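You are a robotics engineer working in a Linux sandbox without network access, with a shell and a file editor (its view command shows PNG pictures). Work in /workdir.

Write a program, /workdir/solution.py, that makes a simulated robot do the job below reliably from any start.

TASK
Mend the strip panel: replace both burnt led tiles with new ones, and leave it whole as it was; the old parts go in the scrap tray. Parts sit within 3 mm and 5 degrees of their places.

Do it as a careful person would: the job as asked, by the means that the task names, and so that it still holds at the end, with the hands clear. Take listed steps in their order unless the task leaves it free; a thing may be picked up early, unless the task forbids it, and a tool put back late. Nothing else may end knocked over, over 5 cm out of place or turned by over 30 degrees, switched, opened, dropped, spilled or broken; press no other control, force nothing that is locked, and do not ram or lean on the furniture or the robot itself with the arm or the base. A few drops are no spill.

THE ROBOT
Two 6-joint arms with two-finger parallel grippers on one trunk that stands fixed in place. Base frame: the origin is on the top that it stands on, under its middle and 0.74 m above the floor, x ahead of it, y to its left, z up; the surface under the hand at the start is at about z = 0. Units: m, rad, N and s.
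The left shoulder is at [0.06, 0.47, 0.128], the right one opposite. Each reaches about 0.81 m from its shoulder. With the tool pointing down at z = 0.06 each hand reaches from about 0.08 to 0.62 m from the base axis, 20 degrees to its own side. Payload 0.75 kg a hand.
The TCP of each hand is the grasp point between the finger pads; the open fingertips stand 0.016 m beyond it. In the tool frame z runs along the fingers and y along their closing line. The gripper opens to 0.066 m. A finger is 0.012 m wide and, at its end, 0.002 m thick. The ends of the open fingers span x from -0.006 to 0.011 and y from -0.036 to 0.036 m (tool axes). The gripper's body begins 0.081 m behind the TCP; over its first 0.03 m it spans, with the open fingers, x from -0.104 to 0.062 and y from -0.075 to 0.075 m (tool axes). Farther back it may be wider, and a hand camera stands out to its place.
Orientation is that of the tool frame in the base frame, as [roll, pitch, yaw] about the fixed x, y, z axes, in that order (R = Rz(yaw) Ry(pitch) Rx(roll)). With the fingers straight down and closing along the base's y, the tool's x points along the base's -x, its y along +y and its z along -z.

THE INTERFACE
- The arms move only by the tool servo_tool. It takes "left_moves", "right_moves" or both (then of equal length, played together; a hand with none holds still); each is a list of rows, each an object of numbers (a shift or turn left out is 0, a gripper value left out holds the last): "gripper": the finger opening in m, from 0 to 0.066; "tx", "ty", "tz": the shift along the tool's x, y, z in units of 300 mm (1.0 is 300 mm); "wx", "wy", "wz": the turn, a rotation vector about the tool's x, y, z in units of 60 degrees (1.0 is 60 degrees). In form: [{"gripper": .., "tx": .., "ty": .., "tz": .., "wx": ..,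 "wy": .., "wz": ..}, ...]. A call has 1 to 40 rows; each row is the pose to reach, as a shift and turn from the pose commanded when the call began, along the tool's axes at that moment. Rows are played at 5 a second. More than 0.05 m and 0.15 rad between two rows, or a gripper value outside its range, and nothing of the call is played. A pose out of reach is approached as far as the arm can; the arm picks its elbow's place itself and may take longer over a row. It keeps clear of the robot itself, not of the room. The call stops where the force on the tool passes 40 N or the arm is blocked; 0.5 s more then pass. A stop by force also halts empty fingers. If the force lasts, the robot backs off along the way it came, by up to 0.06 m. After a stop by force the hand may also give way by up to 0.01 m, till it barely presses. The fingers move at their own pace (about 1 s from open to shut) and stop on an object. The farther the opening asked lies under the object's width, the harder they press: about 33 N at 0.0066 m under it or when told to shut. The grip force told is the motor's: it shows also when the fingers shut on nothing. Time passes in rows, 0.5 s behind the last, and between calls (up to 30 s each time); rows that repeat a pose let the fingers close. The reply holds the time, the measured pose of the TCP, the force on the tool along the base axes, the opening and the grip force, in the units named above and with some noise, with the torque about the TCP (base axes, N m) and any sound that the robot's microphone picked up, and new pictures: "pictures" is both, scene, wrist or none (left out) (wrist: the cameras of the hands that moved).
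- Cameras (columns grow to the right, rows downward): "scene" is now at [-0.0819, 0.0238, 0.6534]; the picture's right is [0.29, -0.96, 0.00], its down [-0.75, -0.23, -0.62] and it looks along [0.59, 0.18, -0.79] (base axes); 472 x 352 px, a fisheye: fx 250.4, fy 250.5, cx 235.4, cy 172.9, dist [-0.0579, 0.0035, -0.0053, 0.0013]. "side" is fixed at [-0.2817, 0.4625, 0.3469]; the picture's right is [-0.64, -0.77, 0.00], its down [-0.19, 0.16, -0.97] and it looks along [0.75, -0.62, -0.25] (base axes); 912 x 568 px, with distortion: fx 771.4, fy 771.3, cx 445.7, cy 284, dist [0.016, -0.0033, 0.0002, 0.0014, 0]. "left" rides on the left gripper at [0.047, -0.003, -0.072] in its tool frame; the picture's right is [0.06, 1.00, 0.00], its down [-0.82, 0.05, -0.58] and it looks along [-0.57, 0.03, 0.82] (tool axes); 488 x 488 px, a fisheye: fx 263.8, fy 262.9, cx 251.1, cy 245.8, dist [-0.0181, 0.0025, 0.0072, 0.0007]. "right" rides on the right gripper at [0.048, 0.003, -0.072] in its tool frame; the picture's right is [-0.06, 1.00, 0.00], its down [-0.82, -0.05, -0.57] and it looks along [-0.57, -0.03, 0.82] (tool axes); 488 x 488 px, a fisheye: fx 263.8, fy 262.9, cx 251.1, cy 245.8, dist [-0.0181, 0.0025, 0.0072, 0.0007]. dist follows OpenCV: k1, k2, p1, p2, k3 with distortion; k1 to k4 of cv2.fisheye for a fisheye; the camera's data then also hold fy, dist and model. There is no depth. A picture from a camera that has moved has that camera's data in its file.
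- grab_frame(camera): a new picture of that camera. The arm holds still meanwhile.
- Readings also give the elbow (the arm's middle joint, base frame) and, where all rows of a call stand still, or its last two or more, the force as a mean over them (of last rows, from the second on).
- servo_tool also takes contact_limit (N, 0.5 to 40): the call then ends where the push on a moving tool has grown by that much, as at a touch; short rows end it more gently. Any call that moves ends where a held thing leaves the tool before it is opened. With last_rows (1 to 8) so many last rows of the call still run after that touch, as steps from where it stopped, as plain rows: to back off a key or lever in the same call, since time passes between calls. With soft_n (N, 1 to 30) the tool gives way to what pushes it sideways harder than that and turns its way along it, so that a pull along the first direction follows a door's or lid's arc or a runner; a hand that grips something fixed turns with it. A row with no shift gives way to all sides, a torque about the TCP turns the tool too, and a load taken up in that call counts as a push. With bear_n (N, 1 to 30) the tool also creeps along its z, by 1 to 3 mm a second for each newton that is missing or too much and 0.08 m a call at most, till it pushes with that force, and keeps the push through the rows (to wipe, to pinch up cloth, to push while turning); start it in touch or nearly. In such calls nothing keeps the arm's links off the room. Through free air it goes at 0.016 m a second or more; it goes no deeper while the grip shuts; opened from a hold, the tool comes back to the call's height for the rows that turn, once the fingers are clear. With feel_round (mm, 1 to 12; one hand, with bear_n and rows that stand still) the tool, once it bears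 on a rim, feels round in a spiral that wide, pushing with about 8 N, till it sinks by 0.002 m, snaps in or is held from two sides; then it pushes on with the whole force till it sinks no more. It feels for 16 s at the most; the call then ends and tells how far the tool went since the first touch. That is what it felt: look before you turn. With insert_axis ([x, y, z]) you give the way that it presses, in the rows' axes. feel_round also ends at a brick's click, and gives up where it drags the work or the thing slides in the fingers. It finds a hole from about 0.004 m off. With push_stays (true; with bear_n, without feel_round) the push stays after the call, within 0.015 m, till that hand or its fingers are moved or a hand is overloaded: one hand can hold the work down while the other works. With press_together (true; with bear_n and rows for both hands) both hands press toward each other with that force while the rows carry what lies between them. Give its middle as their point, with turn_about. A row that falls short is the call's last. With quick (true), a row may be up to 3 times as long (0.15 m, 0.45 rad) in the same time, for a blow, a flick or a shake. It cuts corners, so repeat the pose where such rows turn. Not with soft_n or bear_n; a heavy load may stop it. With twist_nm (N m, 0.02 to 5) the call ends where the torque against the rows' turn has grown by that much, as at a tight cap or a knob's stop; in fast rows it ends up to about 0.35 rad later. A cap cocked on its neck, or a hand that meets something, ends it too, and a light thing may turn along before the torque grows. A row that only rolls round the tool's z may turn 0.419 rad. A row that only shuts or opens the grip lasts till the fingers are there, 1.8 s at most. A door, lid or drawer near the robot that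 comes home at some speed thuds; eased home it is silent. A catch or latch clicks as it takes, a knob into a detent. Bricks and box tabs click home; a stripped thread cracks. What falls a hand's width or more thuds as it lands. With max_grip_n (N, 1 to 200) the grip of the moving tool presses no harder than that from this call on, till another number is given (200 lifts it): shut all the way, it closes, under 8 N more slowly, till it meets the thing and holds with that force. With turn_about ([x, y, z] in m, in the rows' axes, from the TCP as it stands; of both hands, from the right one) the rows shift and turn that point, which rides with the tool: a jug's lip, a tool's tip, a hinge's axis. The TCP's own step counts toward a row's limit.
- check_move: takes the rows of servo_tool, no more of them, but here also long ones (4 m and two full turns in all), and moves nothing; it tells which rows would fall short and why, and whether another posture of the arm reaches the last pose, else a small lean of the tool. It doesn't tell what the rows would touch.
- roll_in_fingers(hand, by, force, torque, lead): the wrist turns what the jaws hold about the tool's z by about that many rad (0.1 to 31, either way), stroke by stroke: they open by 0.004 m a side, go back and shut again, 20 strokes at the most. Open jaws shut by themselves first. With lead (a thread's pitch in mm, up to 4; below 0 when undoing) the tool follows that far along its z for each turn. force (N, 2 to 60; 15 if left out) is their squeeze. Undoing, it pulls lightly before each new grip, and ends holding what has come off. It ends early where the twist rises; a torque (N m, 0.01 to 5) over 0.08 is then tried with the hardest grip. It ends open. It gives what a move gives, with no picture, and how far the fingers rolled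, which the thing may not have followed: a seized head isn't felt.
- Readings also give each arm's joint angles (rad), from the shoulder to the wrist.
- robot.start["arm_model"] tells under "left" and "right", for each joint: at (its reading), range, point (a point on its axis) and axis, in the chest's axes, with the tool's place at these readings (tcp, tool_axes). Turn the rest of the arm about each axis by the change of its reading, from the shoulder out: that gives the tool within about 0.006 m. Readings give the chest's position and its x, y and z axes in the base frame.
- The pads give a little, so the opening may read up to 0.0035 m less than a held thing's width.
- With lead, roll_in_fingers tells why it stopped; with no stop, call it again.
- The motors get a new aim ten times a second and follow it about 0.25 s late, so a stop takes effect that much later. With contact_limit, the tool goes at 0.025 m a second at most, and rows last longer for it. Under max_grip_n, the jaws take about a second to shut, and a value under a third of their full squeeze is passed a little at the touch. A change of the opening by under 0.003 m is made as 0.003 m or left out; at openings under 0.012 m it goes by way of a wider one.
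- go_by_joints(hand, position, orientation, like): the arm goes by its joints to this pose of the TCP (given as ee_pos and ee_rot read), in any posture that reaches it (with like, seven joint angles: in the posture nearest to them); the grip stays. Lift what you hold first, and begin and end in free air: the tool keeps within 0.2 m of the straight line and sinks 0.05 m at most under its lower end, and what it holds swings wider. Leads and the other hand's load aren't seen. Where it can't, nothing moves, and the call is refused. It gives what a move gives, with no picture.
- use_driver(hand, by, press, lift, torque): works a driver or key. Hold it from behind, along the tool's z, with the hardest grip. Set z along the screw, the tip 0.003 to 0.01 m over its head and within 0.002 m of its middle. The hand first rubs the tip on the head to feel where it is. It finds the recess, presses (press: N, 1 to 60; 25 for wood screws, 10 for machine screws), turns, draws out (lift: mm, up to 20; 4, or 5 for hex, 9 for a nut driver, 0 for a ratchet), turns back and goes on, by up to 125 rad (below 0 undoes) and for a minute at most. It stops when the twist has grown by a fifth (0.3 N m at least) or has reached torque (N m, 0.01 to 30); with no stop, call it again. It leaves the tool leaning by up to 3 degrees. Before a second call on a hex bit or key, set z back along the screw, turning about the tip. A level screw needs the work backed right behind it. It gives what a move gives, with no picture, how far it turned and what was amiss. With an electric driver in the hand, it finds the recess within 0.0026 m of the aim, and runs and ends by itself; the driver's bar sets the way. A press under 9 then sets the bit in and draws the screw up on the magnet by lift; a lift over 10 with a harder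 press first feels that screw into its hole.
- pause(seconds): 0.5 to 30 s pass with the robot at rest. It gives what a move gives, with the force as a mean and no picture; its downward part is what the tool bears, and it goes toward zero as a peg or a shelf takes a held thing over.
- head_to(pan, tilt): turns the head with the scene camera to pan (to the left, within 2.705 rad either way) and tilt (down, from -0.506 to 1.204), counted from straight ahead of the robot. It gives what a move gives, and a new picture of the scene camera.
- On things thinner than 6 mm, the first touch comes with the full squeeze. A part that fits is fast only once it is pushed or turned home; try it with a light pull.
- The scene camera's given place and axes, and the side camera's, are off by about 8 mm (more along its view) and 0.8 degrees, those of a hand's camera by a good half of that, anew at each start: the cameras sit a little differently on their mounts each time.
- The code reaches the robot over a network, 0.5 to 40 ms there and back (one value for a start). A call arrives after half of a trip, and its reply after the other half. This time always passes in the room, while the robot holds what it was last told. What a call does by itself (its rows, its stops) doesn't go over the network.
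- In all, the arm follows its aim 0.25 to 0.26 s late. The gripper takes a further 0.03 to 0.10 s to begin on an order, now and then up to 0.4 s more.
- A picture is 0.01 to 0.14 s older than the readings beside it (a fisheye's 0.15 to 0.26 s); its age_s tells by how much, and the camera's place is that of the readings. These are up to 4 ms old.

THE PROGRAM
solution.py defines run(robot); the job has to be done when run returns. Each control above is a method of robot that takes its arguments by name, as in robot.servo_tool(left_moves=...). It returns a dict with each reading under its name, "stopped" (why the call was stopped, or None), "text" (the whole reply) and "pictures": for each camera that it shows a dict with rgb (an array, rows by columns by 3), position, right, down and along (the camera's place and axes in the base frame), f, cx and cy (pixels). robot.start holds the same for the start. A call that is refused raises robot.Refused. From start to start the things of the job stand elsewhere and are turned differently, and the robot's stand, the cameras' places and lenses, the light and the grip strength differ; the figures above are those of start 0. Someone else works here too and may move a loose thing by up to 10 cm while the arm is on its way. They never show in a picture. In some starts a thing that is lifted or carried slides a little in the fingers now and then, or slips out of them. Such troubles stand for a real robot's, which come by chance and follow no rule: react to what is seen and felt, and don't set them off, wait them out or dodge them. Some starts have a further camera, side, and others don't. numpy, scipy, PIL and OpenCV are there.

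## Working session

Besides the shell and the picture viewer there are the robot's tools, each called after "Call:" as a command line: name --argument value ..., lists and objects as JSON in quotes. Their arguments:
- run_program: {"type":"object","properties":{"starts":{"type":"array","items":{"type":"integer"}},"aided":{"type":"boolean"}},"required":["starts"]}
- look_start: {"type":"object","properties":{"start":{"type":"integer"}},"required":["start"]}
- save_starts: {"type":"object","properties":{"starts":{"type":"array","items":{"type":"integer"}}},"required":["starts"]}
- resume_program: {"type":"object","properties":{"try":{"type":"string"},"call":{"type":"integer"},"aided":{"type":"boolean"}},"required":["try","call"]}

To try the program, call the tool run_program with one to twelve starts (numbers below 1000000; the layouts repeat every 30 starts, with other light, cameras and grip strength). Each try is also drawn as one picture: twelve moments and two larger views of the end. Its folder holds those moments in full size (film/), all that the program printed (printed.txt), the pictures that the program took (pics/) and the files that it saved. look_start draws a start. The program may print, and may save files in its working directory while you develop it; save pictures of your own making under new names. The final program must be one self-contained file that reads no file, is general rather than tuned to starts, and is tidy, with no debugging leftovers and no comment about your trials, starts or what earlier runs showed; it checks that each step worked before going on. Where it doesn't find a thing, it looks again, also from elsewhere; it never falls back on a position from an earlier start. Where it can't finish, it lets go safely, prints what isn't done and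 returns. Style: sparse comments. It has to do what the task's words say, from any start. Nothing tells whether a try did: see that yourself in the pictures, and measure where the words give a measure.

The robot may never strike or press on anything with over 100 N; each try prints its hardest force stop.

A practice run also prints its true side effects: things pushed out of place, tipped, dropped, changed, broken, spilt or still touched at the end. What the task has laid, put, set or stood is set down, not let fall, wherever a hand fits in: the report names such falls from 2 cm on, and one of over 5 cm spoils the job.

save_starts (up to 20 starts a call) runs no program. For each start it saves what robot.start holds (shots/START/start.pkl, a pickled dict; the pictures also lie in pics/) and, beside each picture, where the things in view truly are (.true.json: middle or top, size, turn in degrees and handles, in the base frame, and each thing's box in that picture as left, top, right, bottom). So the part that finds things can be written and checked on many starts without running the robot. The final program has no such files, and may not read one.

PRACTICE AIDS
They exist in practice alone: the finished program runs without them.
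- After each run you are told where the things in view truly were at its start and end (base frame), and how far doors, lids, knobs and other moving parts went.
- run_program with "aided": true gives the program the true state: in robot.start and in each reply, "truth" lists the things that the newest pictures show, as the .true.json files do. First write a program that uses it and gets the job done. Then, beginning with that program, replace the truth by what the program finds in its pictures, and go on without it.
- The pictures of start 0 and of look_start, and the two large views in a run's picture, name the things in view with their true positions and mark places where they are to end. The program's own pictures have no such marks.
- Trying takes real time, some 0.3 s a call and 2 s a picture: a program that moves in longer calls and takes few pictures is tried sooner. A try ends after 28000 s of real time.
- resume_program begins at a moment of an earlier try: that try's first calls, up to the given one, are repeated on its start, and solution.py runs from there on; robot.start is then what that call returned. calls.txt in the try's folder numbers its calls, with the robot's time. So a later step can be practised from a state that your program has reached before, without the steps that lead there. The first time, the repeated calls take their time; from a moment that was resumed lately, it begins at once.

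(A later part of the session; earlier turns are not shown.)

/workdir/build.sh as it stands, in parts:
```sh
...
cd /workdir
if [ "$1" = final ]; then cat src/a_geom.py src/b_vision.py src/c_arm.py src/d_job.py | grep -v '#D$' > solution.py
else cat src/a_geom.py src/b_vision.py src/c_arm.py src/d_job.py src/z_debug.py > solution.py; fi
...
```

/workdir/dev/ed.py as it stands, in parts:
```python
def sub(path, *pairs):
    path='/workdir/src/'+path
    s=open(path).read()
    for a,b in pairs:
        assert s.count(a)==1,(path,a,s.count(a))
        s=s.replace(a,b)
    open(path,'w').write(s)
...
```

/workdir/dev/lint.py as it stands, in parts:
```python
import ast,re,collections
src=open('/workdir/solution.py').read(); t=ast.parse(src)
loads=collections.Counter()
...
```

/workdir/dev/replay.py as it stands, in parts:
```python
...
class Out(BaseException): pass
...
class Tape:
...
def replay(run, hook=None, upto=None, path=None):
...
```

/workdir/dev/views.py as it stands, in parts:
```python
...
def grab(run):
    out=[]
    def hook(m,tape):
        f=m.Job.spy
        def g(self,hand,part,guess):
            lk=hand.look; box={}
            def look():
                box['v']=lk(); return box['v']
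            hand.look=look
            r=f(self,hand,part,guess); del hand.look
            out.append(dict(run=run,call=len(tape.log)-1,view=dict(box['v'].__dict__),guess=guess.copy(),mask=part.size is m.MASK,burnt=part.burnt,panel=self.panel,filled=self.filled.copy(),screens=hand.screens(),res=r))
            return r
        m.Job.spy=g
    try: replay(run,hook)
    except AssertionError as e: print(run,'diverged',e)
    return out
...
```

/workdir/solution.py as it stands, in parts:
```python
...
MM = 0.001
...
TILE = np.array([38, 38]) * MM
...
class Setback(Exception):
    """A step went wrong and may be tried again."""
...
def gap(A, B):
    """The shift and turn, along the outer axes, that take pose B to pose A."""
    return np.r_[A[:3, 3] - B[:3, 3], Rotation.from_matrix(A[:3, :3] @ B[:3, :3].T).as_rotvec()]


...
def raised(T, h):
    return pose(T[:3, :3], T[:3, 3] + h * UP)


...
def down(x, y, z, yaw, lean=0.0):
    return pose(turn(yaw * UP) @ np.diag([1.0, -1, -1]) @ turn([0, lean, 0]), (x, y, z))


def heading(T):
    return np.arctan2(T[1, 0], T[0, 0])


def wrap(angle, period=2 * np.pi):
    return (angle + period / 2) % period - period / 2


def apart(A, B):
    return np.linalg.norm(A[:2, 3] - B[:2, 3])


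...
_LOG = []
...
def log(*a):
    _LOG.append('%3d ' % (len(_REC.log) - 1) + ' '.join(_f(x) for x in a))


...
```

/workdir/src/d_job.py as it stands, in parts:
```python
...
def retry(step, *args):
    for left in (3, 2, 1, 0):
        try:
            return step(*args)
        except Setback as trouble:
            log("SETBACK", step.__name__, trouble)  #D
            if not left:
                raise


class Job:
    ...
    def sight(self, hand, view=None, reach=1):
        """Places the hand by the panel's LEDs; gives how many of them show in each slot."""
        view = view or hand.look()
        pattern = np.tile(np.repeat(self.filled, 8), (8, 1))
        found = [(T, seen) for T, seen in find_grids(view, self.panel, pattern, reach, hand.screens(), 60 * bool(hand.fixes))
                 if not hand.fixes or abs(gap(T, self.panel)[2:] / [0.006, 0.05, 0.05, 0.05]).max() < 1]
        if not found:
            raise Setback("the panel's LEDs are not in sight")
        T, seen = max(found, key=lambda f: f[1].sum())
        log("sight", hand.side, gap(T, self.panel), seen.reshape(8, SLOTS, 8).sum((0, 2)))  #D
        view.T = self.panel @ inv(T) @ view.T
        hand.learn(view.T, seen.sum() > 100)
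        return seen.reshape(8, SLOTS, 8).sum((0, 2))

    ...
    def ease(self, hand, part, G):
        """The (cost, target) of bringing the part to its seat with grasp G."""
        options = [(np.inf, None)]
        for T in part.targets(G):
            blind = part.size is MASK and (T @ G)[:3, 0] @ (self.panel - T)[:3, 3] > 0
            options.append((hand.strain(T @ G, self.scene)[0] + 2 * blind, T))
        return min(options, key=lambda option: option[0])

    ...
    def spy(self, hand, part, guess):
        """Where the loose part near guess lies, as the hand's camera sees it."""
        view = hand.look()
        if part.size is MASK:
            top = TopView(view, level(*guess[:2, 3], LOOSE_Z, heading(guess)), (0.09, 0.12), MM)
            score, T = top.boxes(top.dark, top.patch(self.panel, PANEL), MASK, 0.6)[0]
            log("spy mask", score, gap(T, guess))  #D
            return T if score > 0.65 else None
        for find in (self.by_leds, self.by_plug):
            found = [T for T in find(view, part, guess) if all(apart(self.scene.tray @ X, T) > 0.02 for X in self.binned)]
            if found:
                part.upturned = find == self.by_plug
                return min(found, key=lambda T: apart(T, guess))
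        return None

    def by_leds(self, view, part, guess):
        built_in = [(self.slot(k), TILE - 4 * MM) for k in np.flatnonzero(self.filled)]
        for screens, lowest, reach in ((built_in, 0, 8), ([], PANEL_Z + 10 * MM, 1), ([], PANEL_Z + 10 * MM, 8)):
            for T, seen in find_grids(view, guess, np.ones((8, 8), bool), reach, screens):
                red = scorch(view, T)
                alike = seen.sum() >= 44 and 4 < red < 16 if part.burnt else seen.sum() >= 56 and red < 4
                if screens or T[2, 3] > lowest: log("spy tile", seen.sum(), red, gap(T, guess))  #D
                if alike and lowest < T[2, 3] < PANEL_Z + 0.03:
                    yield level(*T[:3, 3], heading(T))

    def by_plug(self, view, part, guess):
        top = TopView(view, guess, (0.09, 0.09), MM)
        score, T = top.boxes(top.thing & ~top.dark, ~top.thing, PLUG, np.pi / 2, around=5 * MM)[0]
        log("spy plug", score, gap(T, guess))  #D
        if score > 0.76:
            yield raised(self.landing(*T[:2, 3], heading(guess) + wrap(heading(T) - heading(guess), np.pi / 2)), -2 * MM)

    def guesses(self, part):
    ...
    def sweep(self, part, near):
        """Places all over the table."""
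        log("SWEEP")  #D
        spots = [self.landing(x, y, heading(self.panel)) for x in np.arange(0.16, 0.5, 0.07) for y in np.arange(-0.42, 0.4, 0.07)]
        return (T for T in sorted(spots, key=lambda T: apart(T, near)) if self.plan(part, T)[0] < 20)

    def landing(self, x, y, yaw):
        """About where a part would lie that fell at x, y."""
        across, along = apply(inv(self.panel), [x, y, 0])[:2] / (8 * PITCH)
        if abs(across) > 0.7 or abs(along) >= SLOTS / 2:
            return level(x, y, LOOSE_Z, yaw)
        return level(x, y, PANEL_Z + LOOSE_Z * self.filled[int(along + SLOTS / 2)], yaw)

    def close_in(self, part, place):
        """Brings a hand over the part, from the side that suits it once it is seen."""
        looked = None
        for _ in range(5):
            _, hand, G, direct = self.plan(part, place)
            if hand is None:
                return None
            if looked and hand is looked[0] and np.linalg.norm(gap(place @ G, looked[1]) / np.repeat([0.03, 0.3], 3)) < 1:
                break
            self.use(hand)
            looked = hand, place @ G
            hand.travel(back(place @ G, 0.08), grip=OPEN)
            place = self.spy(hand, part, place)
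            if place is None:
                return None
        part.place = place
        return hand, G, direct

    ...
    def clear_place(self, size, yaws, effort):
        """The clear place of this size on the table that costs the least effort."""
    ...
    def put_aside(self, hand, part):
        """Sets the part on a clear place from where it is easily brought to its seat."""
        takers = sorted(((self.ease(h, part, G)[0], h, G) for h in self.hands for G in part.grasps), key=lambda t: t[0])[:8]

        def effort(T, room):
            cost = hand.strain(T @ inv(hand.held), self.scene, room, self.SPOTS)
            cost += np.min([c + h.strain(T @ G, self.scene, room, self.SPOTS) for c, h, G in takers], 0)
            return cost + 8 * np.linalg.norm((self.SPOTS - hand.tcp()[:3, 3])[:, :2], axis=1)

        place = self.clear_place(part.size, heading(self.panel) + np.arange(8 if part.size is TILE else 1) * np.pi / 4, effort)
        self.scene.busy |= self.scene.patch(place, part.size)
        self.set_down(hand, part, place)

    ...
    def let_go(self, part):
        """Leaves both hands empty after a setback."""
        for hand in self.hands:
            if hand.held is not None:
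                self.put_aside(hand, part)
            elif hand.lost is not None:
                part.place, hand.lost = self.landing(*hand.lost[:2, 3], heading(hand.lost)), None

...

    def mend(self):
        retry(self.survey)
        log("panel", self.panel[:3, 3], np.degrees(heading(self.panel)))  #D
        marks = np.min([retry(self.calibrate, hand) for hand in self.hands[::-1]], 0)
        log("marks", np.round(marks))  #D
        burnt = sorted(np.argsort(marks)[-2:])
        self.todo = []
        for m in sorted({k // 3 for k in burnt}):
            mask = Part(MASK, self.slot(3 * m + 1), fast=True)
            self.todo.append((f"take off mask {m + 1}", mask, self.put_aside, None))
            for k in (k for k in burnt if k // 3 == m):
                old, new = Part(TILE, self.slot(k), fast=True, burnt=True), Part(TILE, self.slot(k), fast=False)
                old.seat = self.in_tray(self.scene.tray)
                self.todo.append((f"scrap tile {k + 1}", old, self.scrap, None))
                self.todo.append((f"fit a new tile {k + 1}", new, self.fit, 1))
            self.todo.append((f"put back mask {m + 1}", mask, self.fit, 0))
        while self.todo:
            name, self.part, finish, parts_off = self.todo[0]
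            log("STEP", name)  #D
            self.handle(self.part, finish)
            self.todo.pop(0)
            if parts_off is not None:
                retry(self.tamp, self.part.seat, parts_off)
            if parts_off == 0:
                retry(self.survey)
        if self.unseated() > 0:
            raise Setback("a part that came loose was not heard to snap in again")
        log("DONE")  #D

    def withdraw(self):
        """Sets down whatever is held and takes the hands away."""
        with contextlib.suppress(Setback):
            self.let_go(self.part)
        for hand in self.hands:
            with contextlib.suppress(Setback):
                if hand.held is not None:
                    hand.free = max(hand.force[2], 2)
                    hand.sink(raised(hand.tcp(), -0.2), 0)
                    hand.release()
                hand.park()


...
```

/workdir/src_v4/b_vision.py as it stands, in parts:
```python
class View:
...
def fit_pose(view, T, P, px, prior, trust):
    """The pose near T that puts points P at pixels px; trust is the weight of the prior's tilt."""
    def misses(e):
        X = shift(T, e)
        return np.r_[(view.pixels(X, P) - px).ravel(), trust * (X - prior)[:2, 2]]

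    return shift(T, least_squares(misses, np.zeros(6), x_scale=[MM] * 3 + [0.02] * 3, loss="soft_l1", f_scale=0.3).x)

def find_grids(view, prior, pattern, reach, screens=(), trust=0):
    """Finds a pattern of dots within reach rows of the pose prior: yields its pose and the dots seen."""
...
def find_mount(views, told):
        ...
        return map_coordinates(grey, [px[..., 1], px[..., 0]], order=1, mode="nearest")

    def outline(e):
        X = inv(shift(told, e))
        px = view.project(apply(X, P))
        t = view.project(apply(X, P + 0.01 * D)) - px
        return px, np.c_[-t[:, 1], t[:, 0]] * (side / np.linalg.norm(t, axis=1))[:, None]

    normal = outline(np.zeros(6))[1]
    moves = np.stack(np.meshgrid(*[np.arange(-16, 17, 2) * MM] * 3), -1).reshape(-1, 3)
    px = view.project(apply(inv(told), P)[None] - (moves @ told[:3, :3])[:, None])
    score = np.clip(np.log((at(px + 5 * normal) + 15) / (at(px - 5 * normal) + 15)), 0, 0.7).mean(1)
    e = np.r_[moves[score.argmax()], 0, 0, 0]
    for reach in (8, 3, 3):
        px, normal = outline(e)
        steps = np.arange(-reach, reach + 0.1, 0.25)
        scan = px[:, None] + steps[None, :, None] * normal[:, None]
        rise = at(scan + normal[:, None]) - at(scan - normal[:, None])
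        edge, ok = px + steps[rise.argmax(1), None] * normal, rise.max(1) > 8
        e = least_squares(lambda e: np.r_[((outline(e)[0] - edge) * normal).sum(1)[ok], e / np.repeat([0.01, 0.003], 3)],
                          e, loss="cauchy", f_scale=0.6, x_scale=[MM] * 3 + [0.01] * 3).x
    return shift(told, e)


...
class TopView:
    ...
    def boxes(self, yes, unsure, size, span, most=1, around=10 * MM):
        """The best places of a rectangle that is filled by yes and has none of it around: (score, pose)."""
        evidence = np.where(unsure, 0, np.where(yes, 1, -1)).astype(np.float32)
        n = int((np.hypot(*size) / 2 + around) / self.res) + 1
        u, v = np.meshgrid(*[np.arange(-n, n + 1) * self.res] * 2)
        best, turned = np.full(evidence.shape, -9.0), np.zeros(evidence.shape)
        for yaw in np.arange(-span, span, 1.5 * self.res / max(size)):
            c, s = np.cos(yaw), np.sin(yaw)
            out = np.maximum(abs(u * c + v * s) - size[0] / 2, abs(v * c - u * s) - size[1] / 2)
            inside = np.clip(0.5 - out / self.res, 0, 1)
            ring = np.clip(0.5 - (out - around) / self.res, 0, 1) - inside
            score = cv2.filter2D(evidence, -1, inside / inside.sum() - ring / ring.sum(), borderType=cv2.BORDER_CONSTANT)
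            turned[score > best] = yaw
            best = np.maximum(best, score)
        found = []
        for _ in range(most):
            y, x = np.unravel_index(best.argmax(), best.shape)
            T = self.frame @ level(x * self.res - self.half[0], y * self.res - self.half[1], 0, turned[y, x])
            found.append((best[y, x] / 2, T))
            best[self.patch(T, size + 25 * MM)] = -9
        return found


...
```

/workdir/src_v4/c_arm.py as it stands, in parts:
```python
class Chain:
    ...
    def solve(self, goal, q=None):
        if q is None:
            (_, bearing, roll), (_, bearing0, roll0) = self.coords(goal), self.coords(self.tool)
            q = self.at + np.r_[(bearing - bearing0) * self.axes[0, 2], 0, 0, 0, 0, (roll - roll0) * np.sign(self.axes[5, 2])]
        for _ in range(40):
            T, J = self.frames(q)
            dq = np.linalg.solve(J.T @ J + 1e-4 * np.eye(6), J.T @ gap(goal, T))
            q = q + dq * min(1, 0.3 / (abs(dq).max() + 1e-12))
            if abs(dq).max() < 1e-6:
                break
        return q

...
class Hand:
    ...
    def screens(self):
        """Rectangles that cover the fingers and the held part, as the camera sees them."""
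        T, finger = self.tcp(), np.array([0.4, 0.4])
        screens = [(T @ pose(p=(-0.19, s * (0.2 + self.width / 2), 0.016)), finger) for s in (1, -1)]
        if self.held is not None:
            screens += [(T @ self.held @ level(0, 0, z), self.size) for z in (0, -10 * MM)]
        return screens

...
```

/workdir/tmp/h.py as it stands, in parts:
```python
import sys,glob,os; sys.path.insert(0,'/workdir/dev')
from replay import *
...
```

```bash
cd /workdir; cat > tmp/e.py <<'E'
import sys; sys.path.insert(0,'/workdir/dev')
from ed import *
sub('b_vision.py',("""        e = least_squares(lambda e: np.r_[((outline(e)[0] - edge) * normal).sum(1)[ok], e / np.repeat([0.01, 0.003], 3)],
                          e, loss="cauchy", f_scale=0.6, x_scale=[MM] * 3 + [0.01] * 3).x
""","""        e = least_squares(misses, e, loss="cauchy", f_scale=0.6, x_scale=[MM] * 3 + [0.01] * 3).x
"""),
("""    normal = outline(np.zeros(6))[1]
""","""    def misses(e):
        return np.r_[((outline(e)[0] - edge) * normal).sum(1)[ok], e / np.repeat([0.01, 0.003], 3)]

    normal = outline(np.zeros(6))[1]
"""),
("""            score = cv2.filter2D(evidence, -1, inside / inside.sum() - ring / ring.sum(), borderType=cv2.BORDER_CONSTANT)
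""","""            kernel = inside / inside.sum() - ring / ring.sum()
            score = cv2.filter2D(evidence, -1, kernel, borderType=cv2.BORDER_CONSTANT)
"""))
sub('c_arm.py',("""            q = self.at + np.r_[(bearing - bearing0) * self.axes[0, 2], 0, 0, 0, 0, (roll - roll0) * np.sign(self.axes[5, 2])]
""","""            q = self.at + np.array([bearing - bearing0, 0, 0, 0, 0, roll - roll0]) * np.sign(self.axes[:, 2])
"""))
sub('d_job.py',("""        found = [(T, seen) for T, seen in find_grids(view, self.panel, pattern, reach, hand.screens(), 60 * bool(hand.fixes))
""","""        grids = find_grids(view, self.panel, pattern, reach, hand.screens(), 60 if hand.fixes else 0)
        found = [(T, seen) for T, seen in grids
"""),
("""        for find in (self.by_leds, self.by_plug):
            found = [T for T in find(view, part, guess) if all(apart(self.scene.tray @ X, T) > 0.02 for X in self.binned)]
            if found:
                part.upturned = find == self.by_plug
""","""        for upturned, places in ((False, self.by_leds(view, guess, part.burnt)), (True, self.by_plug(view, guess))):
            found = [T for T in places if all(apart(self.scene.tray @ X, T) > 0.02 for X in self.binned)]
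            if found:
                part.upturned = upturned
"""),
("def by_leds(self, view, part, guess):\n",'''def by_leds(self, view, guess, burnt):
        """Tiles that lie face up, on the table or on top of the panel."""
'''),
("4 < red < 16 if part.burnt else","4 < red < 16 if burnt else"),
("def by_plug(self, view, part, guess):\n",'''def by_plug(self, view, guess):
        """A tile that lies face down."""
'''),
("""            yield raised(self.landing(*T[:2, 3], heading(guess) + wrap(heading(T) - heading(guess), np.pi / 2)), -2 * MM)
""","""            yaw = heading(guess) + wrap(heading(T) - heading(guess), np.pi / 2)
            yield raised(self.landing(*T[:2, 3], yaw), -2 * MM)
"""),
("""        spots = [self.landing(x, y, heading(self.panel)) for x in np.arange(0.16, 0.5, 0.07) for y in np.arange(-0.42, 0.4, 0.07)]
""","""        spots = [self.landing(x, y, heading(self.panel))
                 for x in np.arange(0.16, 0.5, 0.07) for y in np.arange(-0.42, 0.4, 0.07)]
"""),
("""        looked = None
""","""        looker = looked = None
"""),
("""            if looked and hand is looked[0] and np.linalg.norm(gap(place @ G, looked[1]) / np.repeat([0.03, 0.3], 3)) < 1:
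""","""            if hand is looker and np.linalg.norm(gap(place @ G, looked) / np.repeat([0.03, 0.3], 3)) < 1:
"""),
("            looked = hand, place @ G\n","            looker, looked = hand, place @ G\n"),
("""        takers = sorted(((self.ease(h, part, G)[0], h, G) for h in self.hands for G in part.grasps), key=lambda t: t[0])[:8]
""","""        takers = [(self.ease(h, part, G)[0], h, G) for h in self.hands for G in part.grasps]
        takers = sorted(takers, key=lambda taker: taker[0])[:8]
"""),
("""        place = self.clear_place(part.size, heading(self.panel) + np.arange(8 if part.size is TILE else 1) * np.pi / 4, effort)
""","""        yaws = heading(self.panel) + np.arange(8 if part.size is TILE else 1) * np.pi / 4
        place = self.clear_place(part.size, yaws, effort)
"""),
("""    def mend(self):
        retry(self.survey)
        log("panel", self.panel[:3, 3], np.degrees(heading(self.panel)))  #D
        marks = np.min([retry(self.calibrate, hand) for hand in self.hands[::-1]], 0)
        log("marks", np.round(marks))  #D
        burnt = sorted(np.argsort(marks)[-2:])
""",'''    def inspect(self):
        """The slots of the two burnt tiles."""
        marks = np.min([retry(self.calibrate, hand) for hand in self.hands[::-1]], 0)
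        log("marks", np.round(marks))  #D
        order = np.argsort(marks)
        if marks[order[-2]] < marks[order[-3]] + 4:
            raise Setback("the burnt tiles cannot be told from the others")
        return sorted(order[-2:])

    def mend(self):
        retry(self.survey)
        log("panel", self.panel[:3, 3], np.degrees(heading(self.panel)))  #D
        burnt = retry(self.inspect)
'''),
("""            name, self.part, finish, parts_off = self.todo[0]
            log("STEP", name)  #D
""","""            _, self.part, finish, parts_off = self.todo[0]
            log("STEP", _)  #D
"""),
("""        with contextlib.suppress(Setback):
            self.let_go(self.part)
""","""        with contextlib.suppress(Exception):
            self.let_go(self.part)
"""),
("""    except Setback as trouble:
        print(f"Stopped""","""    except Exception as trouble:
        import traceback; log(traceback.format_exc()[-600:] if not isinstance(trouble, Setback) else "")  #D
        print(f"Stopped"""))
E
python3 tmp/e.py; ./build.sh final; awk 'length>120{print FILENAME":"FNR": "length": "$0}' solution.py; python3 dev/lint.py; ./build.sh
cat > tmp/rp.py <<'E'
import sys,glob,os; sys.path.insert(0,'/workdir/dev')
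import replay as R, numpy as np, pickle
for d in sys.argv[1:]:
    worst=[0]
    class T2(R.Tape):
        def __getattr__(s,n):
            f=R.Tape.__getattr__(s,n) if False else None
            def g(**k):
                if len(s.log)>=len(s.old): raise R.Out()
                e=s.old[len(s.log)]; s.log.append(e)
                if e[0]!=n: print('diverged',len(s.log)); raise R.Out()
                for key in k:
                    if key.endswith('moves'):
                        if len(k[key])!=len(e[1][key]): print('rows',len(s.log)); raise R.Out()
                        worst[0]=max(worst[0],max(abs(a[x]-b[x]) for a,b in zip(k[key],e[1][key]) for x in a))
                return e[2]
            return g
    R.Tape=T2
    m,t=R.replay(d,path='/workdir/solution.py'); print(d,len(t.log),len(t.old),worst,m._LOG[-1])
    R.Tape=T2.__bases__[0]
E
python3 tmp/rp.py 023_start134 023_start136 024_start131
```

```text
1200 solution.py
undefined set()
1332 solution.py
023_start134 414 414 [0] 413 DONE
023_start136 486 486 [0] 485 DONE
024_start131 584 584 [0] 583 DONE
```

```bash
cd /workdir; mv tmp/inject.json tmp/inject_old.json; python3 - <<'E'
import random
random.seed(5)
L=list(range(30)); random.shuffle(L); L2=list(range(30)); random.shuffle(L2)
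s=[l+30*random.choice([random.randrange(5,40),random.randrange(40,33000)]) for l in L+L2]
for i in range(0,60,12): print(s[i:i+12])
E
```

```text
[934, 129266, 7843, 610592, 946390, 947319, 113279, 704364, 824652, 19037, 238, 485016]
[698745, 213648, 73221, 411093, 1115, 781, 624037, 494, 720, 160366, 467840, 897087]
[442, 1105, 262241, 333113, 848, 949, 334032, 625816, 573378, 907, 353889, 781]
[536591, 292, 715720, 521918, 783, 494085, 911390, 702266, 680653, 340319, 857, 1146]
[939503, 300, 828531, 687, 464, 598, 1069, 244, 358112, 71305, 691494, 275]
```

Call:
run_program --starts '[934,129266,7843,610592,946390,947319,113279,704364,824652,19037,238,485016]'

```text
start 934: the program ran to its end; ended at 562 s after 540 calls; force stops 0; side effects: none; picture: runs/025_start934/film.png
truly, at the start (base frame, m): led tile middle [0.31, 0.086, 0.044], turned -90.0 degrees; led tile middle [0.401, 0.324, 0.008], turned 83.0 degrees; led tile middle [0.31, 0.009, 0.044], turned -90.0 degrees; led tile middle [0.31, -0.029, 0.044], turned -90.0 degrees; led tile middle [0.31, -0.068, 0.044], turned -90.0 degrees; led tile middle [0.434, 0.118, 0.008], turned 142.0 degrees; louvred mask middle [0.31, 0.048, 0.046], turned -90.0 degrees; louvred mask middle [0.31, -0.068, 0.046], turned -90.0 degrees; burnt led tile middle [0.31, 0.048, 0.044], turned -90.0 degrees; burnt led tile middle [0.31, -0.106, 0.044], turned -90.0 degrees; scrap tray inside top [0.33, -0.285, 0.004], turned -90.0 degrees; scrap tray middle [0.33, -0.285, 0.013], turned -90.0 degrees; leaflet middle [0.638, 0.004, 0.133], turned -89.0 degrees; blue driver middle [0.36, 0.475, 0.01], turned -89.0 degrees; short green bar middle [0.265, 0.475, 0.009], turned -2.0 degrees
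truly, at the end (base frame, m): led tile middle [0.31, 0.086, 0.044], turned -90.0 degrees; led tile middle [0.31, 0.048, 0.044], turned 90.0 degrees; led tile middle [0.31, 0.009, 0.044], turned -90.0 degrees; led tile middle [0.31, -0.029, 0.044], turned -90.0 degrees; led tile middle [0.31, -0.068, 0.044], turned -90.0 degrees; led tile middle [0.31, -0.106, 0.044], turned -90.0 degrees; louvred mask middle [0.31, 0.048, 0.046], turned -90.0 degrees; louvred mask middle [0.31, -0.068, 0.046], turned -90.0 degrees; burnt led tile middle [0.329, -0.314, 0.012], turned -90.0 degrees; burnt led tile middle [0.329, -0.257, 0.012], turned -90.0 degrees; scrap tray inside top [0.33, -0.285, 0.004], turned -90.0 degrees; blue driver middle [0.36, 0.475, 0.01], turned -89.0 degrees; long green bar middle [0.362, 0.525, 0.009], turned -88.0 degrees; short green bar middle [0.265, 0.475, 0.009], turned -2.0 degrees; long green bar middle [0.265, 0.525, 0.009], turned -93.0 degrees; long green bar middle [0.362, 0.575, 0.009], turned -91.0 degrees
 []
DONE ['224 fit the plug is crosswise to its socket'] real 1241 s

start 129266: the program ran to its end; ended at 532 s after 507 calls; force stops 0; side effects: none; picture: runs/025_start129266/film.png
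truly, at the start (base frame, m): led tile middle [0.31, 0.086, 0.044], turned -90.0 degrees; led tile middle [0.097, 0.077, 0.008], turned 131.0 degrees; led tile middle [0.31, 0.009, 0.044], turned -90.0 degrees; led tile middle [0.31, -0.029, 0.044], turned -90.0 degrees; led tile middle [0.31, -0.068, 0.044], turned -90.0 degrees; led tile middle [0.466, -0.039, 0.008], turned -111.0 degrees; louvred mask middle [0.31, 0.048, 0.046], turned -90.0 degrees; louvred mask middle [0.31, -0.068, 0.046], turned -90.0 degrees; burnt led tile middle [0.31, 0.048, 0.044], turned -90.0 degrees; burnt led tile middle [0.31, -0.106, 0.044], turned -90.0 degrees; scrap tray inside top [0.33, -0.285, 0.004], turned -90.0 degrees; scrap tray middle [0.33, -0.285, 0.013], turned -90.0 degrees; leaflet middle [0.627, 0.106, 0.133], turned -88.0 degrees; blue driver middle [0.36, 0.475, 0.01], turned -89.0 degrees; short green bar middle [0.265, 0.475, 0.009], turned -2.0 degrees
truly, at the end (base frame, m): led tile middle [0.31, 0.086, 0.044], turned -90.0 degrees; led tile middle [0.31, -0.106, 0.044], turned -90.0 degrees; led tile middle [0.31, 0.009, 0.044], turned -90.0 degrees; led tile middle [0.31, -0.029, 0.044], turned -90.0 degrees; led tile middle [0.31, -0.068, 0.044], turned -90.0 degrees; led tile middle [0.31, 0.048, 0.044], turned 90.0 degrees; louvred mask middle [0.31, 0.048, 0.046], turned -90.0 degrees; louvred mask middle [0.31, -0.068, 0.046], turned -90.0 degrees; burnt led tile middle [0.329, -0.321, 0.012], turned -89.0 degrees; burnt led tile middle [0.328, -0.262, 0.012], turned -90.0 degrees; scrap tray inside top [0.33, -0.285, 0.004], turned -90.0 degrees; blue driver middle [0.36, 0.475, 0.01], turned -89.0 degrees; long green bar middle [0.362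, 0.525, 0.009], turned -88.0 degrees; short green bar middle [0.265, 0.475, 0.009], turned -2.0 degrees; long green bar middle [0.362, 0.575, 0.009], turned -91.0 degrees; long green bar middle [0.265, 0.525, 0.009], turned -94.0 degrees
 []
DONE ['393 fit the plug is crosswise to its socket'] real 1162 s

start 7843: the program ran to its end; ended at 510 s after 474 calls; force stops 0; side effects: none; picture: runs/025_start7843/film.png
truly, at the start (base frame, m): led tile middle [0.26, 0.086, 0.044], turned -90.0 degrees; led tile middle [0.418, 0.165, 0.008], turned -168.0 degrees; led tile middle [0.26, 0.009, 0.044], turned -90.0 degrees; led tile middle [0.26, -0.029, 0.044], turned -90.0 degrees; led tile middle [0.26, -0.068, 0.044], turned -90.0 degrees; led tile middle [0.159, 0.029, 0.008], turned -34.0 degrees; louvred mask middle [0.26, 0.048, 0.046], turned -90.0 degrees; louvred mask middle [0.26, -0.068, 0.046], turned -90.0 degrees; burnt led tile middle [0.26, 0.048, 0.044], turned -90.0 degrees; burnt led tile middle [0.26, -0.106, 0.044], turned -90.0 degrees; scrap tray inside top [0.28, -0.285, 0.004], turned -90.0 degrees; scrap tray middle [0.28, -0.285, 0.013], turned -90.0 degrees; leaflet middle [0.537, -0.106, 0.133], turned -100.0 degrees; blue driver middle [0.31, 0.475, 0.01], turned -89.0 degrees
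truly, at the end (base frame, m): led tile middle [0.26, 0.086, 0.044], turned -90.0 degrees; led tile middle [0.26, 0.048, 0.044], turned -90.0 degrees; led tile middle [0.26, 0.009, 0.044], turned -90.0 degrees; led tile middle [0.26, -0.029, 0.044], turned -90.0 degrees; led tile middle [0.26, -0.068, 0.044], turned -90.0 degrees; led tile middle [0.26, -0.106, 0.044], turned 90.0 degrees; louvred mask middle [0.26, 0.048, 0.046], turned -90.0 degrees; louvred mask middle [0.26, -0.068, 0.046], turned -90.0 degrees; burnt led tile middle [0.276, -0.311, 0.012], turned -90.0 degrees; burnt led tile middle [0.279, -0.256, 0.012], turned -90.0 degrees; scrap tray inside top [0.28, -0.284, 0.004], turned -90.0 degrees; blue driver middle [0.31, 0.475, 0.01], turned -89.0 degrees; long green bar middle [0.312, 0.525, 0.009], turned -88.0 degrees; long green bar middle [0.312, 0.575, 0.009], turned -91.0 degrees; black visor middle [0.395, 0.585, 0.021], turned -88.0 degrees; short green bar middle [0.215, 0.475, 0.009], turned -2.0 degrees
 []
DONE ['356 fit the plug is crosswise to its socket'] real 1089 s

start 610592: the program ran to its end; ended at 522 s after 513 calls; force stops 0; side effects: none; picture: runs/025_start610592/film.png
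truly, at the start (base frame, m): led tile middle [0.31, 0.086, 0.044], turned -90.0 degrees; led tile middle [0.403, 0.244, 0.008], turned 27.0 degrees; led tile middle [0.31, 0.009, 0.044], turned -90.0 degrees; led tile middle [0.31, -0.029, 0.044], turned -90.0 degrees; led tile middle [0.31, -0.068, 0.044], turned -90.0 degrees; led tile middle [0.388, -0.101, 0.008], turned 10.0 degrees; louvred mask middle [0.31, 0.048, 0.046], turned -90.0 degrees; louvred mask middle [0.31, -0.068, 0.046], turned -90.0 degrees; burnt led tile middle [0.31, 0.048, 0.044], turned -90.0 degrees; burnt led tile middle [0.31, -0.106, 0.044], turned -90.0 degrees; scrap tray inside top [0.33, -0.285, 0.004], turned -90.0 degrees; scrap tray middle [0.33, -0.285, 0.013], turned -90.0 degrees; leaflet middle [0.567, -0.113, 0.133], turned -77.0 degrees; blue driver middle [0.36, 0.475, 0.01], turned -89.0 degrees; short green bar middle [0.265, 0.475, 0.009], turned -2.0 degrees
truly, at the end (base frame, m): led tile middle [0.31, 0.086, 0.044], turned -90.0 degrees; led tile middle [0.31, 0.048, 0.044], turned 90.0 degrees; led tile middle [0.31, 0.009, 0.044], turned -90.0 degrees; led tile middle [0.31, -0.029, 0.044], turned -90.0 degrees; led tile middle [0.31, -0.068, 0.044], turned -90.0 degrees; led tile middle [0.31, -0.106, 0.044], turned -90.0 degrees; louvred mask middle [0.31, 0.048, 0.046], turned -90.0 degrees; louvred mask middle [0.31, -0.068, 0.046], turned -90.0 degrees; burnt led tile middle [0.329, -0.317, 0.012], turned -90.0 degrees; burnt led tile middle [0.33, -0.256, 0.012], turned -90.0 degrees; scrap tray inside top [0.33, -0.285, 0.004], turned -90.0 degrees; blue driver middle [0.36, 0.475, 0.01], turned -89.0 degrees; long green bar middle [0.362,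 0.525, 0.009], turned -88.0 degrees; short green bar middle [0.265, 0.475, 0.009], turned -2.0 degrees; long green bar middle [0.265, 0.525, 0.009], turned -94.0 degrees; long green bar middle [0.362, 0.575, 0.009], turned -91.0 degrees
 []
DONE ['325 fit the part is gone', '387 fit the plug is crosswise to its socket'] real 1155 s

start 946390: the program ran to its end; ended at 503 s after 481 calls; force stops 0; side effects: none; picture: runs/025_start946390/film.png
truly, at the start (base frame, m): led tile middle [0.31, 0.036, 0.044], turned -90.0 degrees; led tile middle [0.227, 0.172, 0.008], turned 70.0 degrees; led tile middle [0.31, -0.041, 0.044], turned -90.0 degrees; led tile middle [0.31, -0.079, 0.044], turned -90.0 degrees; led tile middle [0.31, -0.118, 0.044], turned -90.0 degrees; led tile middle [0.22, 0.012, 0.008], turned -134.0 degrees; louvred mask middle [0.31, -0.002, 0.046], turned -90.0 degrees; louvred mask middle [0.31, -0.118, 0.046], turned -90.0 degrees; burnt led tile middle [0.31, -0.002, 0.044], turned -90.0 degrees; burnt led tile middle [0.31, -0.156, 0.044], turned -90.0 degrees; scrap tray inside top [0.33, -0.335, 0.004], turned -90.0 degrees; leaflet middle [0.515, 0.033, 0.133], turned -98.0 degrees; scrap tray middle [0.33, -0.335, 0.013], turned -90.0 degrees; blue driver middle [0.36, 0.425, 0.01], turned -89.0 degrees; short green bar middle [0.265, 0.425, 0.009], turned -2.0 degrees
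truly, at the end (base frame, m): led tile middle [0.31, 0.036, 0.044], turned -90.0 degrees; led tile middle [0.31, -0.002, 0.044], turned 90.0 degrees; led tile middle [0.31, -0.041, 0.044], turned -90.0 degrees; led tile middle [0.31, -0.079, 0.044], turned -90.0 degrees; led tile middle [0.31, -0.118, 0.044], turned -90.0 degrees; led tile middle [0.31, -0.156, 0.044], turned -90.0 degrees; louvred mask middle [0.31, -0.002, 0.046], turned -90.0 degrees; louvred mask middle [0.31, -0.118, 0.046], turned -90.0 degrees; burnt led tile middle [0.328, -0.365, 0.012], turned -89.0 degrees; burnt led tile middle [0.327, -0.307, 0.012], turned -90.0 degrees; scrap tray inside top [0.33, -0.335, 0.004], turned -90.0 degrees; long green bar middle [0.362, 0.475, 0.009], turned -88.0 degrees; blue driver middle [0.36, 0.425, 0.01], turned -89.0 degrees; long green bar middle [0.362, 0.525, 0.009], turned -91.0 degrees; long green bar middle [0.265, 0.475, 0.009], turned -94.0 degrees; short green bar middle [0.265, 0.425, 0.009], turned -2.0 degrees
 []
DONE ['156 fit the plug is crosswise to its socket'] real 1074 s

start 947319: the program ran to its end; ended at 645 s after 614 calls; force stops 0; side effects: none; picture: runs/025_start947319/film.png
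truly, at the start (base frame, m): led tile middle [0.31, 0.086, 0.044], turned -90.0 degrees; led tile middle [0.391, 0.181, 0.008], turned -139.0 degrees; led tile middle [0.31, 0.009, 0.044], turned -90.0 degrees; led tile middle [0.31, -0.029, 0.044], turned -90.0 degrees; led tile middle [0.31, -0.068, 0.044], turned -90.0 degrees; led tile middle [0.475, 0.17, 0.008], turned 9.0 degrees; louvred mask middle [0.31, 0.048, 0.046], turned -90.0 degrees; louvred mask middle [0.31, -0.068, 0.046], turned -90.0 degrees; burnt led tile middle [0.31, 0.048, 0.044], turned -90.0 degrees; burnt led tile middle [0.31, -0.106, 0.044], turned -90.0 degrees; scrap tray inside top [0.33, -0.285, 0.004], turned -90.0 degrees; scrap tray middle [0.33, -0.285, 0.013], turned -90.0 degrees; leaflet middle [0.577, -0.125, 0.133], turned -81.0 degrees
truly, at the end (base frame, m): led tile middle [0.31, 0.086, 0.044], turned -90.0 degrees; led tile middle [0.31, -0.106, 0.044], turned -90.0 degrees; led tile middle [0.31, 0.009, 0.044], turned -90.0 degrees; led tile middle [0.31, -0.029, 0.044], turned -90.0 degrees; led tile middle [0.31, -0.068, 0.044], turned -90.0 degrees; led tile middle [0.31, 0.048, 0.044], turned 90.0 degrees; louvred mask middle [0.31, 0.048, 0.046], turned -90.0 degrees; louvred mask middle [0.31, -0.068, 0.046], turned -90.0 degrees; burnt led tile middle [0.33, -0.315, 0.012], turned -90.0 degrees; burnt led tile middle [0.329, -0.258, 0.012], turned -90.0 degrees; scrap tray inside top [0.33, -0.285, 0.004], turned -90.0 degrees; blue driver middle [0.36, 0.475, 0.01], turned -89.0 degrees; long green bar middle [0.362, 0.525, 0.009], turned -88.0 degrees; short green bar middle [0.265, 0.475, 0.009], turned -2.0 degrees; long green bar middle [0.265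, 0.525, 0.009], turned -93.0 degrees; long green bar middle [0.362, 0.575, 0.009], turned -91.0 degrees
 []
DONE ['202 fit the plug is crosswise to its socket', '491 fit the plug is crosswise to its socket', '564 fit the part is gone'] real 1417 s

start 113279: the program ran to its end; ended at 509 s after 484 calls; force stops 0; side effects: none; picture: runs/025_start113279/film.png
truly, at the start (base frame, m): led tile middle [0.31, 0.086, 0.044], turned -90.0 degrees; led tile middle [0.237, 0.007, 0.008], turned 37.0 degrees; led tile middle [0.31, 0.009, 0.044], turned -90.0 degrees; led tile middle [0.31, -0.029, 0.044], turned -90.0 degrees; led tile middle [0.31, -0.068, 0.044], turned -90.0 degrees; led tile middle [0.4, 0.124, 0.008], turned -100.0 degrees; louvred mask middle [0.31, 0.048, 0.046], turned -90.0 degrees; louvred mask middle [0.31, -0.068, 0.046], turned -90.0 degrees; burnt led tile middle [0.31, 0.048, 0.044], turned -90.0 degrees; burnt led tile middle [0.31, -0.106, 0.044], turned -90.0 degrees; scrap tray inside top [0.33, -0.285, 0.004], turned -90.0 degrees; scrap tray middle [0.33, -0.285, 0.013], turned -90.0 degrees; leaflet middle [0.609, -0.112, 0.133], turned -95.0 degrees; blue driver middle [0.36, 0.475, 0.01], turned -89.0 degrees; short green bar middle [0.265, 0.475, 0.009], turned -2.0 degrees
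truly, at the end (base frame, m): led tile middle [0.31, 0.086, 0.044], turned -90.0 degrees; led tile middle [0.31, -0.106, 0.044], turned -90.0 degrees; led tile middle [0.31, 0.009, 0.044], turned -90.0 degrees; led tile middle [0.31, -0.029, 0.044], turned -90.0 degrees; led tile middle [0.31, -0.068, 0.044], turned -90.0 degrees; led tile middle [0.31, 0.048, 0.044], turned -90.0 degrees; louvred mask middle [0.31, 0.048, 0.046], turned -90.0 degrees; louvred mask middle [0.31, -0.068, 0.046], turned -90.0 degrees; burnt led tile middle [0.331, -0.319, 0.012], turned -90.0 degrees; burnt led tile middle [0.329, -0.258, 0.012], turned -90.0 degrees; scrap tray inside top [0.331, -0.284, 0.004], turned -90.0 degrees; blue driver middle [0.36, 0.475, 0.01], turned -89.0 degrees; short green bar middle [0.265, 0.475, 0.009], turned -2.0 degrees; long green bar middle [0.362, 0.525, 0.009], turned -88.0 degrees; long green bar middle [0.265, 0.525, 0.009], turned -94.0 degrees; long green bar middle [0.362, 0.575, 0.009], turned -91.0 degrees
 []
DONE ['364 fit the plug is crosswise to its socket'] real 1112 s

start 704364: the program ran to its end; ended at 503 s after 488 calls; force stops 0; side effects: none; picture: runs/025_start704364/film.png
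truly, at the start (base frame, m): led tile middle [0.31, 0.086, 0.044], turned -90.0 degrees; led tile middle [0.42, -0.059, 0.008], turned 22.0 degrees; led tile middle [0.31, 0.009, 0.044], turned -90.0 degrees; led tile middle [0.31, -0.029, 0.044], turned -90.0 degrees; led tile middle [0.31, -0.068, 0.044], turned -90.0 degrees; led tile middle [0.306, 0.273, 0.008], turned 141.0 degrees; louvred mask middle [0.31, 0.048, 0.046], turned -90.0 degrees; louvred mask middle [0.31, -0.068, 0.046], turned -90.0 degrees; burnt led tile middle [0.31, 0.048, 0.044], turned -90.0 degrees; burnt led tile middle [0.31, -0.106, 0.044], turned -90.0 degrees; scrap tray inside top [0.33, -0.285, 0.004], turned -90.0 degrees; scrap tray middle [0.33, -0.285, 0.013], turned -90.0 degrees; leaflet middle [0.612, -0.104, 0.133], turned -85.0 degrees
truly, at the end (base frame, m): led tile middle [0.31, 0.086, 0.044], turned -90.0 degrees; led tile middle [0.31, -0.106, 0.044], turned -90.0 degrees; led tile middle [0.31, 0.009, 0.044], turned -90.0 degrees; led tile middle [0.31, -0.029, 0.044], turned -90.0 degrees; led tile middle [0.31, -0.068, 0.044], turned -90.0 degrees; led tile middle [0.31, 0.048, 0.044], turned -90.0 degrees; louvred mask middle [0.31, 0.048, 0.046], turned -90.0 degrees; louvred mask middle [0.31, -0.068, 0.046], turned -90.0 degrees; burnt led tile middle [0.327, -0.313, 0.012], turned -89.0 degrees; burnt led tile middle [0.329, -0.257, 0.012], turned -90.0 degrees; scrap tray inside top [0.33, -0.285, 0.004], turned -90.0 degrees; blue driver middle [0.36, 0.475, 0.01], turned -89.0 degrees; long green bar middle [0.362, 0.525, 0.009], turned -88.0 degrees; short green bar middle [0.265, 0.475, 0.009], turned -2.0 degrees; long green bar middle [0.265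, 0.525, 0.009], turned -94.0 degrees; long green bar middle [0.362, 0.575, 0.009], turned -91.0 degrees
 []
DONE ['364 fit the plug is crosswise to its socket'] real 1088 s

start 824652: the program ran to its end; ended at 508 s after 475 calls; force stops 0; side effects: none; picture: runs/025_start824652/film.png
truly, at the start (base frame, m): led tile middle [0.31, 0.086, 0.044], turned -90.0 degrees; led tile middle [0.424, 0.029, 0.008], turned 168.0 degrees; led tile middle [0.31, 0.009, 0.044], turned -90.0 degrees; led tile middle [0.31, -0.029, 0.044], turned -90.0 degrees; led tile middle [0.31, -0.068, 0.044], turned -90.0 degrees; led tile middle [0.438, 0.156, 0.008], turned -128.0 degrees; louvred mask middle [0.31, 0.048, 0.046], turned -90.0 degrees; louvred mask middle [0.31, -0.068, 0.046], turned -90.0 degrees; burnt led tile middle [0.31, 0.048, 0.044], turned -90.0 degrees; burnt led tile middle [0.31, -0.106, 0.044], turned -90.0 degrees; scrap tray inside top [0.33, -0.285, 0.004], turned -90.0 degrees; scrap tray middle [0.33, -0.285, 0.013], turned -90.0 degrees; leaflet middle [0.61, 0.04, 0.133], turned -86.0 degrees; blue driver middle [0.36, 0.475, 0.01], turned -89.0 degrees; short green bar middle [0.265, 0.475, 0.009], turned -2.0 degrees; long green bar middle [0.362, 0.525, 0.009], turned -88.0 degrees
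truly, at the end (base frame, m): led tile middle [0.31, 0.086, 0.044], turned -90.0 degrees; led tile middle [0.31, -0.106, 0.044], turned -90.0 degrees; led tile middle [0.31, 0.009, 0.044], turned -90.0 degrees; led tile middle [0.31, -0.029, 0.044], turned -90.0 degrees; led tile middle [0.31, -0.068, 0.044], turned -90.0 degrees; led tile middle [0.31, 0.048, 0.044], turned 90.0 degrees; louvred mask middle [0.31, 0.048, 0.046], turned -90.0 degrees; louvred mask middle [0.31, -0.068, 0.046], turned -90.0 degrees; burnt led tile middle [0.328, -0.315, 0.012], turned -89.0 degrees; burnt led tile middle [0.332, -0.256, 0.012], turned -90.0 degrees; scrap tray inside top [0.331, -0.285, 0.004], turned -90.0 degrees; blue driver middle [0.36, 0.475, 0.01], turned -89.0 degrees; long green bar middle [0.362, 0.525, 0.009], turned -88.0 degrees; short green bar middle [0.265, 0.475, 0.009], turned -2.0 degrees; long green bar middle [0.265, 0.525, 0.009], turned -94.0 degrees; long green bar middle [0.362, 0.575, 0.009], turned -91.0 degrees
 []
DONE ['163 fit the plug is crosswise to its socket'] real 1101 s

start 19037: the program ran to its end; ended at 542 s after 520 calls; force stops 0; side effects: none; picture: runs/025_start19037/film.png
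truly, at the start (base frame, m): led tile middle [0.26, 0.036, 0.044], turned -90.0 degrees; led tile middle [0.261, 0.271, 0.008], turned 0.0 degrees; led tile middle [0.26, -0.041, 0.044], turned -90.0 degrees; led tile middle [0.26, -0.079, 0.044], turned -90.0 degrees; led tile middle [0.26, -0.118, 0.044], turned -90.0 degrees; led tile middle [0.322, 0.118, 0.008], turned 74.0 degrees; louvred mask middle [0.26, -0.002, 0.046], turned -90.0 degrees; louvred mask middle [0.26, -0.118, 0.046], turned -90.0 degrees; burnt led tile middle [0.26, -0.002, 0.044], turned -90.0 degrees; burnt led tile middle [0.26, -0.156, 0.044], turned -90.0 degrees; scrap tray inside top [0.28, -0.335, 0.004], turned -90.0 degrees; scrap tray middle [0.28, -0.335, 0.013], turned -90.0 degrees; leaflet middle [0.507, -0.153, 0.133], turned -89.0 degrees
truly, at the end (base frame, m): led tile middle [0.26, 0.036, 0.044], turned -90.0 degrees; led tile middle [0.26, -0.002, 0.044], turned 90.0 degrees; led tile middle [0.26, -0.041, 0.044], turned -90.0 degrees; led tile middle [0.26, -0.079, 0.044], turned -90.0 degrees; led tile middle [0.26, -0.118, 0.044], turned -90.0 degrees; led tile middle [0.26, -0.156, 0.044], turned -90.0 degrees; louvred mask middle [0.26, -0.002, 0.046], turned -90.0 degrees; louvred mask middle [0.26, -0.118, 0.046], turned -90.0 degrees; burnt led tile middle [0.275, -0.361, 0.012], turned -90.0 degrees; burnt led tile middle [0.278, -0.305, 0.012], turned -89.0 degrees; scrap tray inside top [0.28, -0.335, 0.004], turned -90.0 degrees; long green bar middle [0.312, 0.475, 0.009], turned -88.0 degrees; blue driver middle [0.31, 0.425, 0.01], turned -89.0 degrees; long green bar middle [0.312, 0.525, 0.009], turned -91.0 degrees; black visor middle [0.395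, 0.535, 0.021], turned -88.0 degrees; short green bar middle [0.312, 0.575, 0.009], turned 2.0 degrees
 []
DONE ['399 fit the plug is crosswise to its socket'] real 1165 s

start 238: the program ran to its end; ended at 592 s after 590 calls; force stops 0; side effects: none; picture: runs/025_start238/film.png
truly, at the start (base frame, m): led tile middle [0.31, 0.086, 0.044], turned -90.0 degrees; led tile middle [0.191, 0.245, 0.008], turned 38.0 degrees; led tile middle [0.31, 0.009, 0.044], turned -90.0 degrees; led tile middle [0.31, -0.029, 0.044], turned -90.0 degrees; led tile middle [0.31, -0.068, 0.044], turned -90.0 degrees; led tile middle [0.338, 0.324, 0.008], turned -8.0 degrees; louvred mask middle [0.31, 0.048, 0.046], turned -90.0 degrees; louvred mask middle [0.31, -0.068, 0.046], turned -90.0 degrees; burnt led tile middle [0.31, 0.048, 0.044], turned -90.0 degrees; burnt led tile middle [0.31, -0.106, 0.044], turned -90.0 degrees; scrap tray inside top [0.33, -0.285, 0.004], turned -90.0 degrees; scrap tray middle [0.33, -0.285, 0.013], turned -90.0 degrees; leaflet middle [0.63, -0.047, 0.133], turned -91.0 degrees; blue driver middle [0.36, 0.475, 0.01], turned -89.0 degrees
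truly, at the end (base frame, m): led tile middle [0.31, 0.086, 0.044], turned -90.0 degrees; led tile middle [0.31, -0.106, 0.044], turned 90.0 degrees; led tile middle [0.31, 0.009, 0.044], turned -90.0 degrees; led tile middle [0.31, -0.029, 0.044], turned -90.0 degrees; led tile middle [0.31, -0.068, 0.044], turned -90.0 degrees; led tile middle [0.31, 0.048, 0.044], turned -90.0 degrees; louvred mask middle [0.31, 0.048, 0.046], turned -90.0 degrees; louvred mask middle [0.31, -0.068, 0.046], turned -90.0 degrees; burnt led tile middle [0.329, -0.314, 0.012], turned -90.0 degrees; burnt led tile middle [0.328, -0.256, 0.012], turned -90.0 degrees; scrap tray inside top [0.33, -0.285, 0.004], turned -90.0 degrees; blue driver middle [0.36, 0.475, 0.01], turned -89.0 degrees; long green bar middle [0.362, 0.525, 0.009], turned -88.0 degrees; short green bar middle [0.265, 0.475, 0.009], turned -2.0 degrees; long green bar middle [0.265, 0.525, 0.009], turned -93.0 degrees; long green bar middle [0.362, 0.575, 0.009], turned -91.0 degrees
 []
DONE ['200 fit the plug is crosswise to its socket', '469 fit the plug is crosswise to its socket'] real 1290 s

start 485016: the program ran to its end; ended at 408 s after 405 calls; force stops 0; side effects: none; picture: runs/025_start485016/film.png
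truly, at the start (base frame, m): led tile middle [0.26, 0.086, 0.044], turned -90.0 degrees; led tile middle [0.353, 0.245, 0.008], turned -121.0 degrees; led tile middle [0.26, 0.009, 0.044], turned -90.0 degrees; led tile middle [0.26, -0.029, 0.044], turned -90.0 degrees; led tile middle [0.26, -0.068, 0.044], turned -90.0 degrees; led tile middle [0.342, -0.102, 0.008], turned -53.0 degrees; louvred mask middle [0.26, 0.048, 0.046], turned -90.0 degrees; louvred mask middle [0.26, -0.068, 0.046], turned -90.0 degrees; burnt led tile middle [0.26, 0.048, 0.044], turned -90.0 degrees; burnt led tile middle [0.26, -0.106, 0.044], turned -90.0 degrees; scrap tray inside top [0.28, -0.285, 0.004], turned -90.0 degrees; scrap tray middle [0.28, -0.285, 0.013], turned -90.0 degrees; leaflet middle [0.536, 0.001, 0.133], turned -88.0 degrees; blue driver middle [0.31, 0.475, 0.01], turned -89.0 degrees
truly, at the end (base frame, m): led tile middle [0.26, 0.086, 0.044], turned -90.0 degrees; led tile middle [0.26, 0.048, 0.044], turned -90.0 degrees; led tile middle [0.26, 0.009, 0.044], turned -90.0 degrees; led tile middle [0.26, -0.029, 0.044], turned -90.0 degrees; led tile middle [0.26, -0.068, 0.044], turned -90.0 degrees; led tile middle [0.26, -0.106, 0.044], turned -90.0 degrees; louvred mask middle [0.26, 0.048, 0.046], turned -90.0 degrees; louvred mask middle [0.26, -0.068, 0.046], turned -90.0 degrees; burnt led tile middle [0.28, -0.314, 0.012], turned 90.0 degrees; burnt led tile middle [0.279, -0.258, 0.012], turned -90.0 degrees; scrap tray inside top [0.28, -0.285, 0.004], turned -90.0 degrees; blue driver middle [0.31, 0.475, 0.01], turned -89.0 degrees; long green bar middle [0.312, 0.525, 0.009], turned -88.0 degrees; long green bar middle [0.312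, 0.575, 0.009], turned -91.0 degrees; black visor middle [0.395, 0.585, 0.021], turned -88.0 degrees; short green bar middle [0.215, 0.475, 0.009], turned -2.0 degrees
 []
DONE [] real 901 s
```

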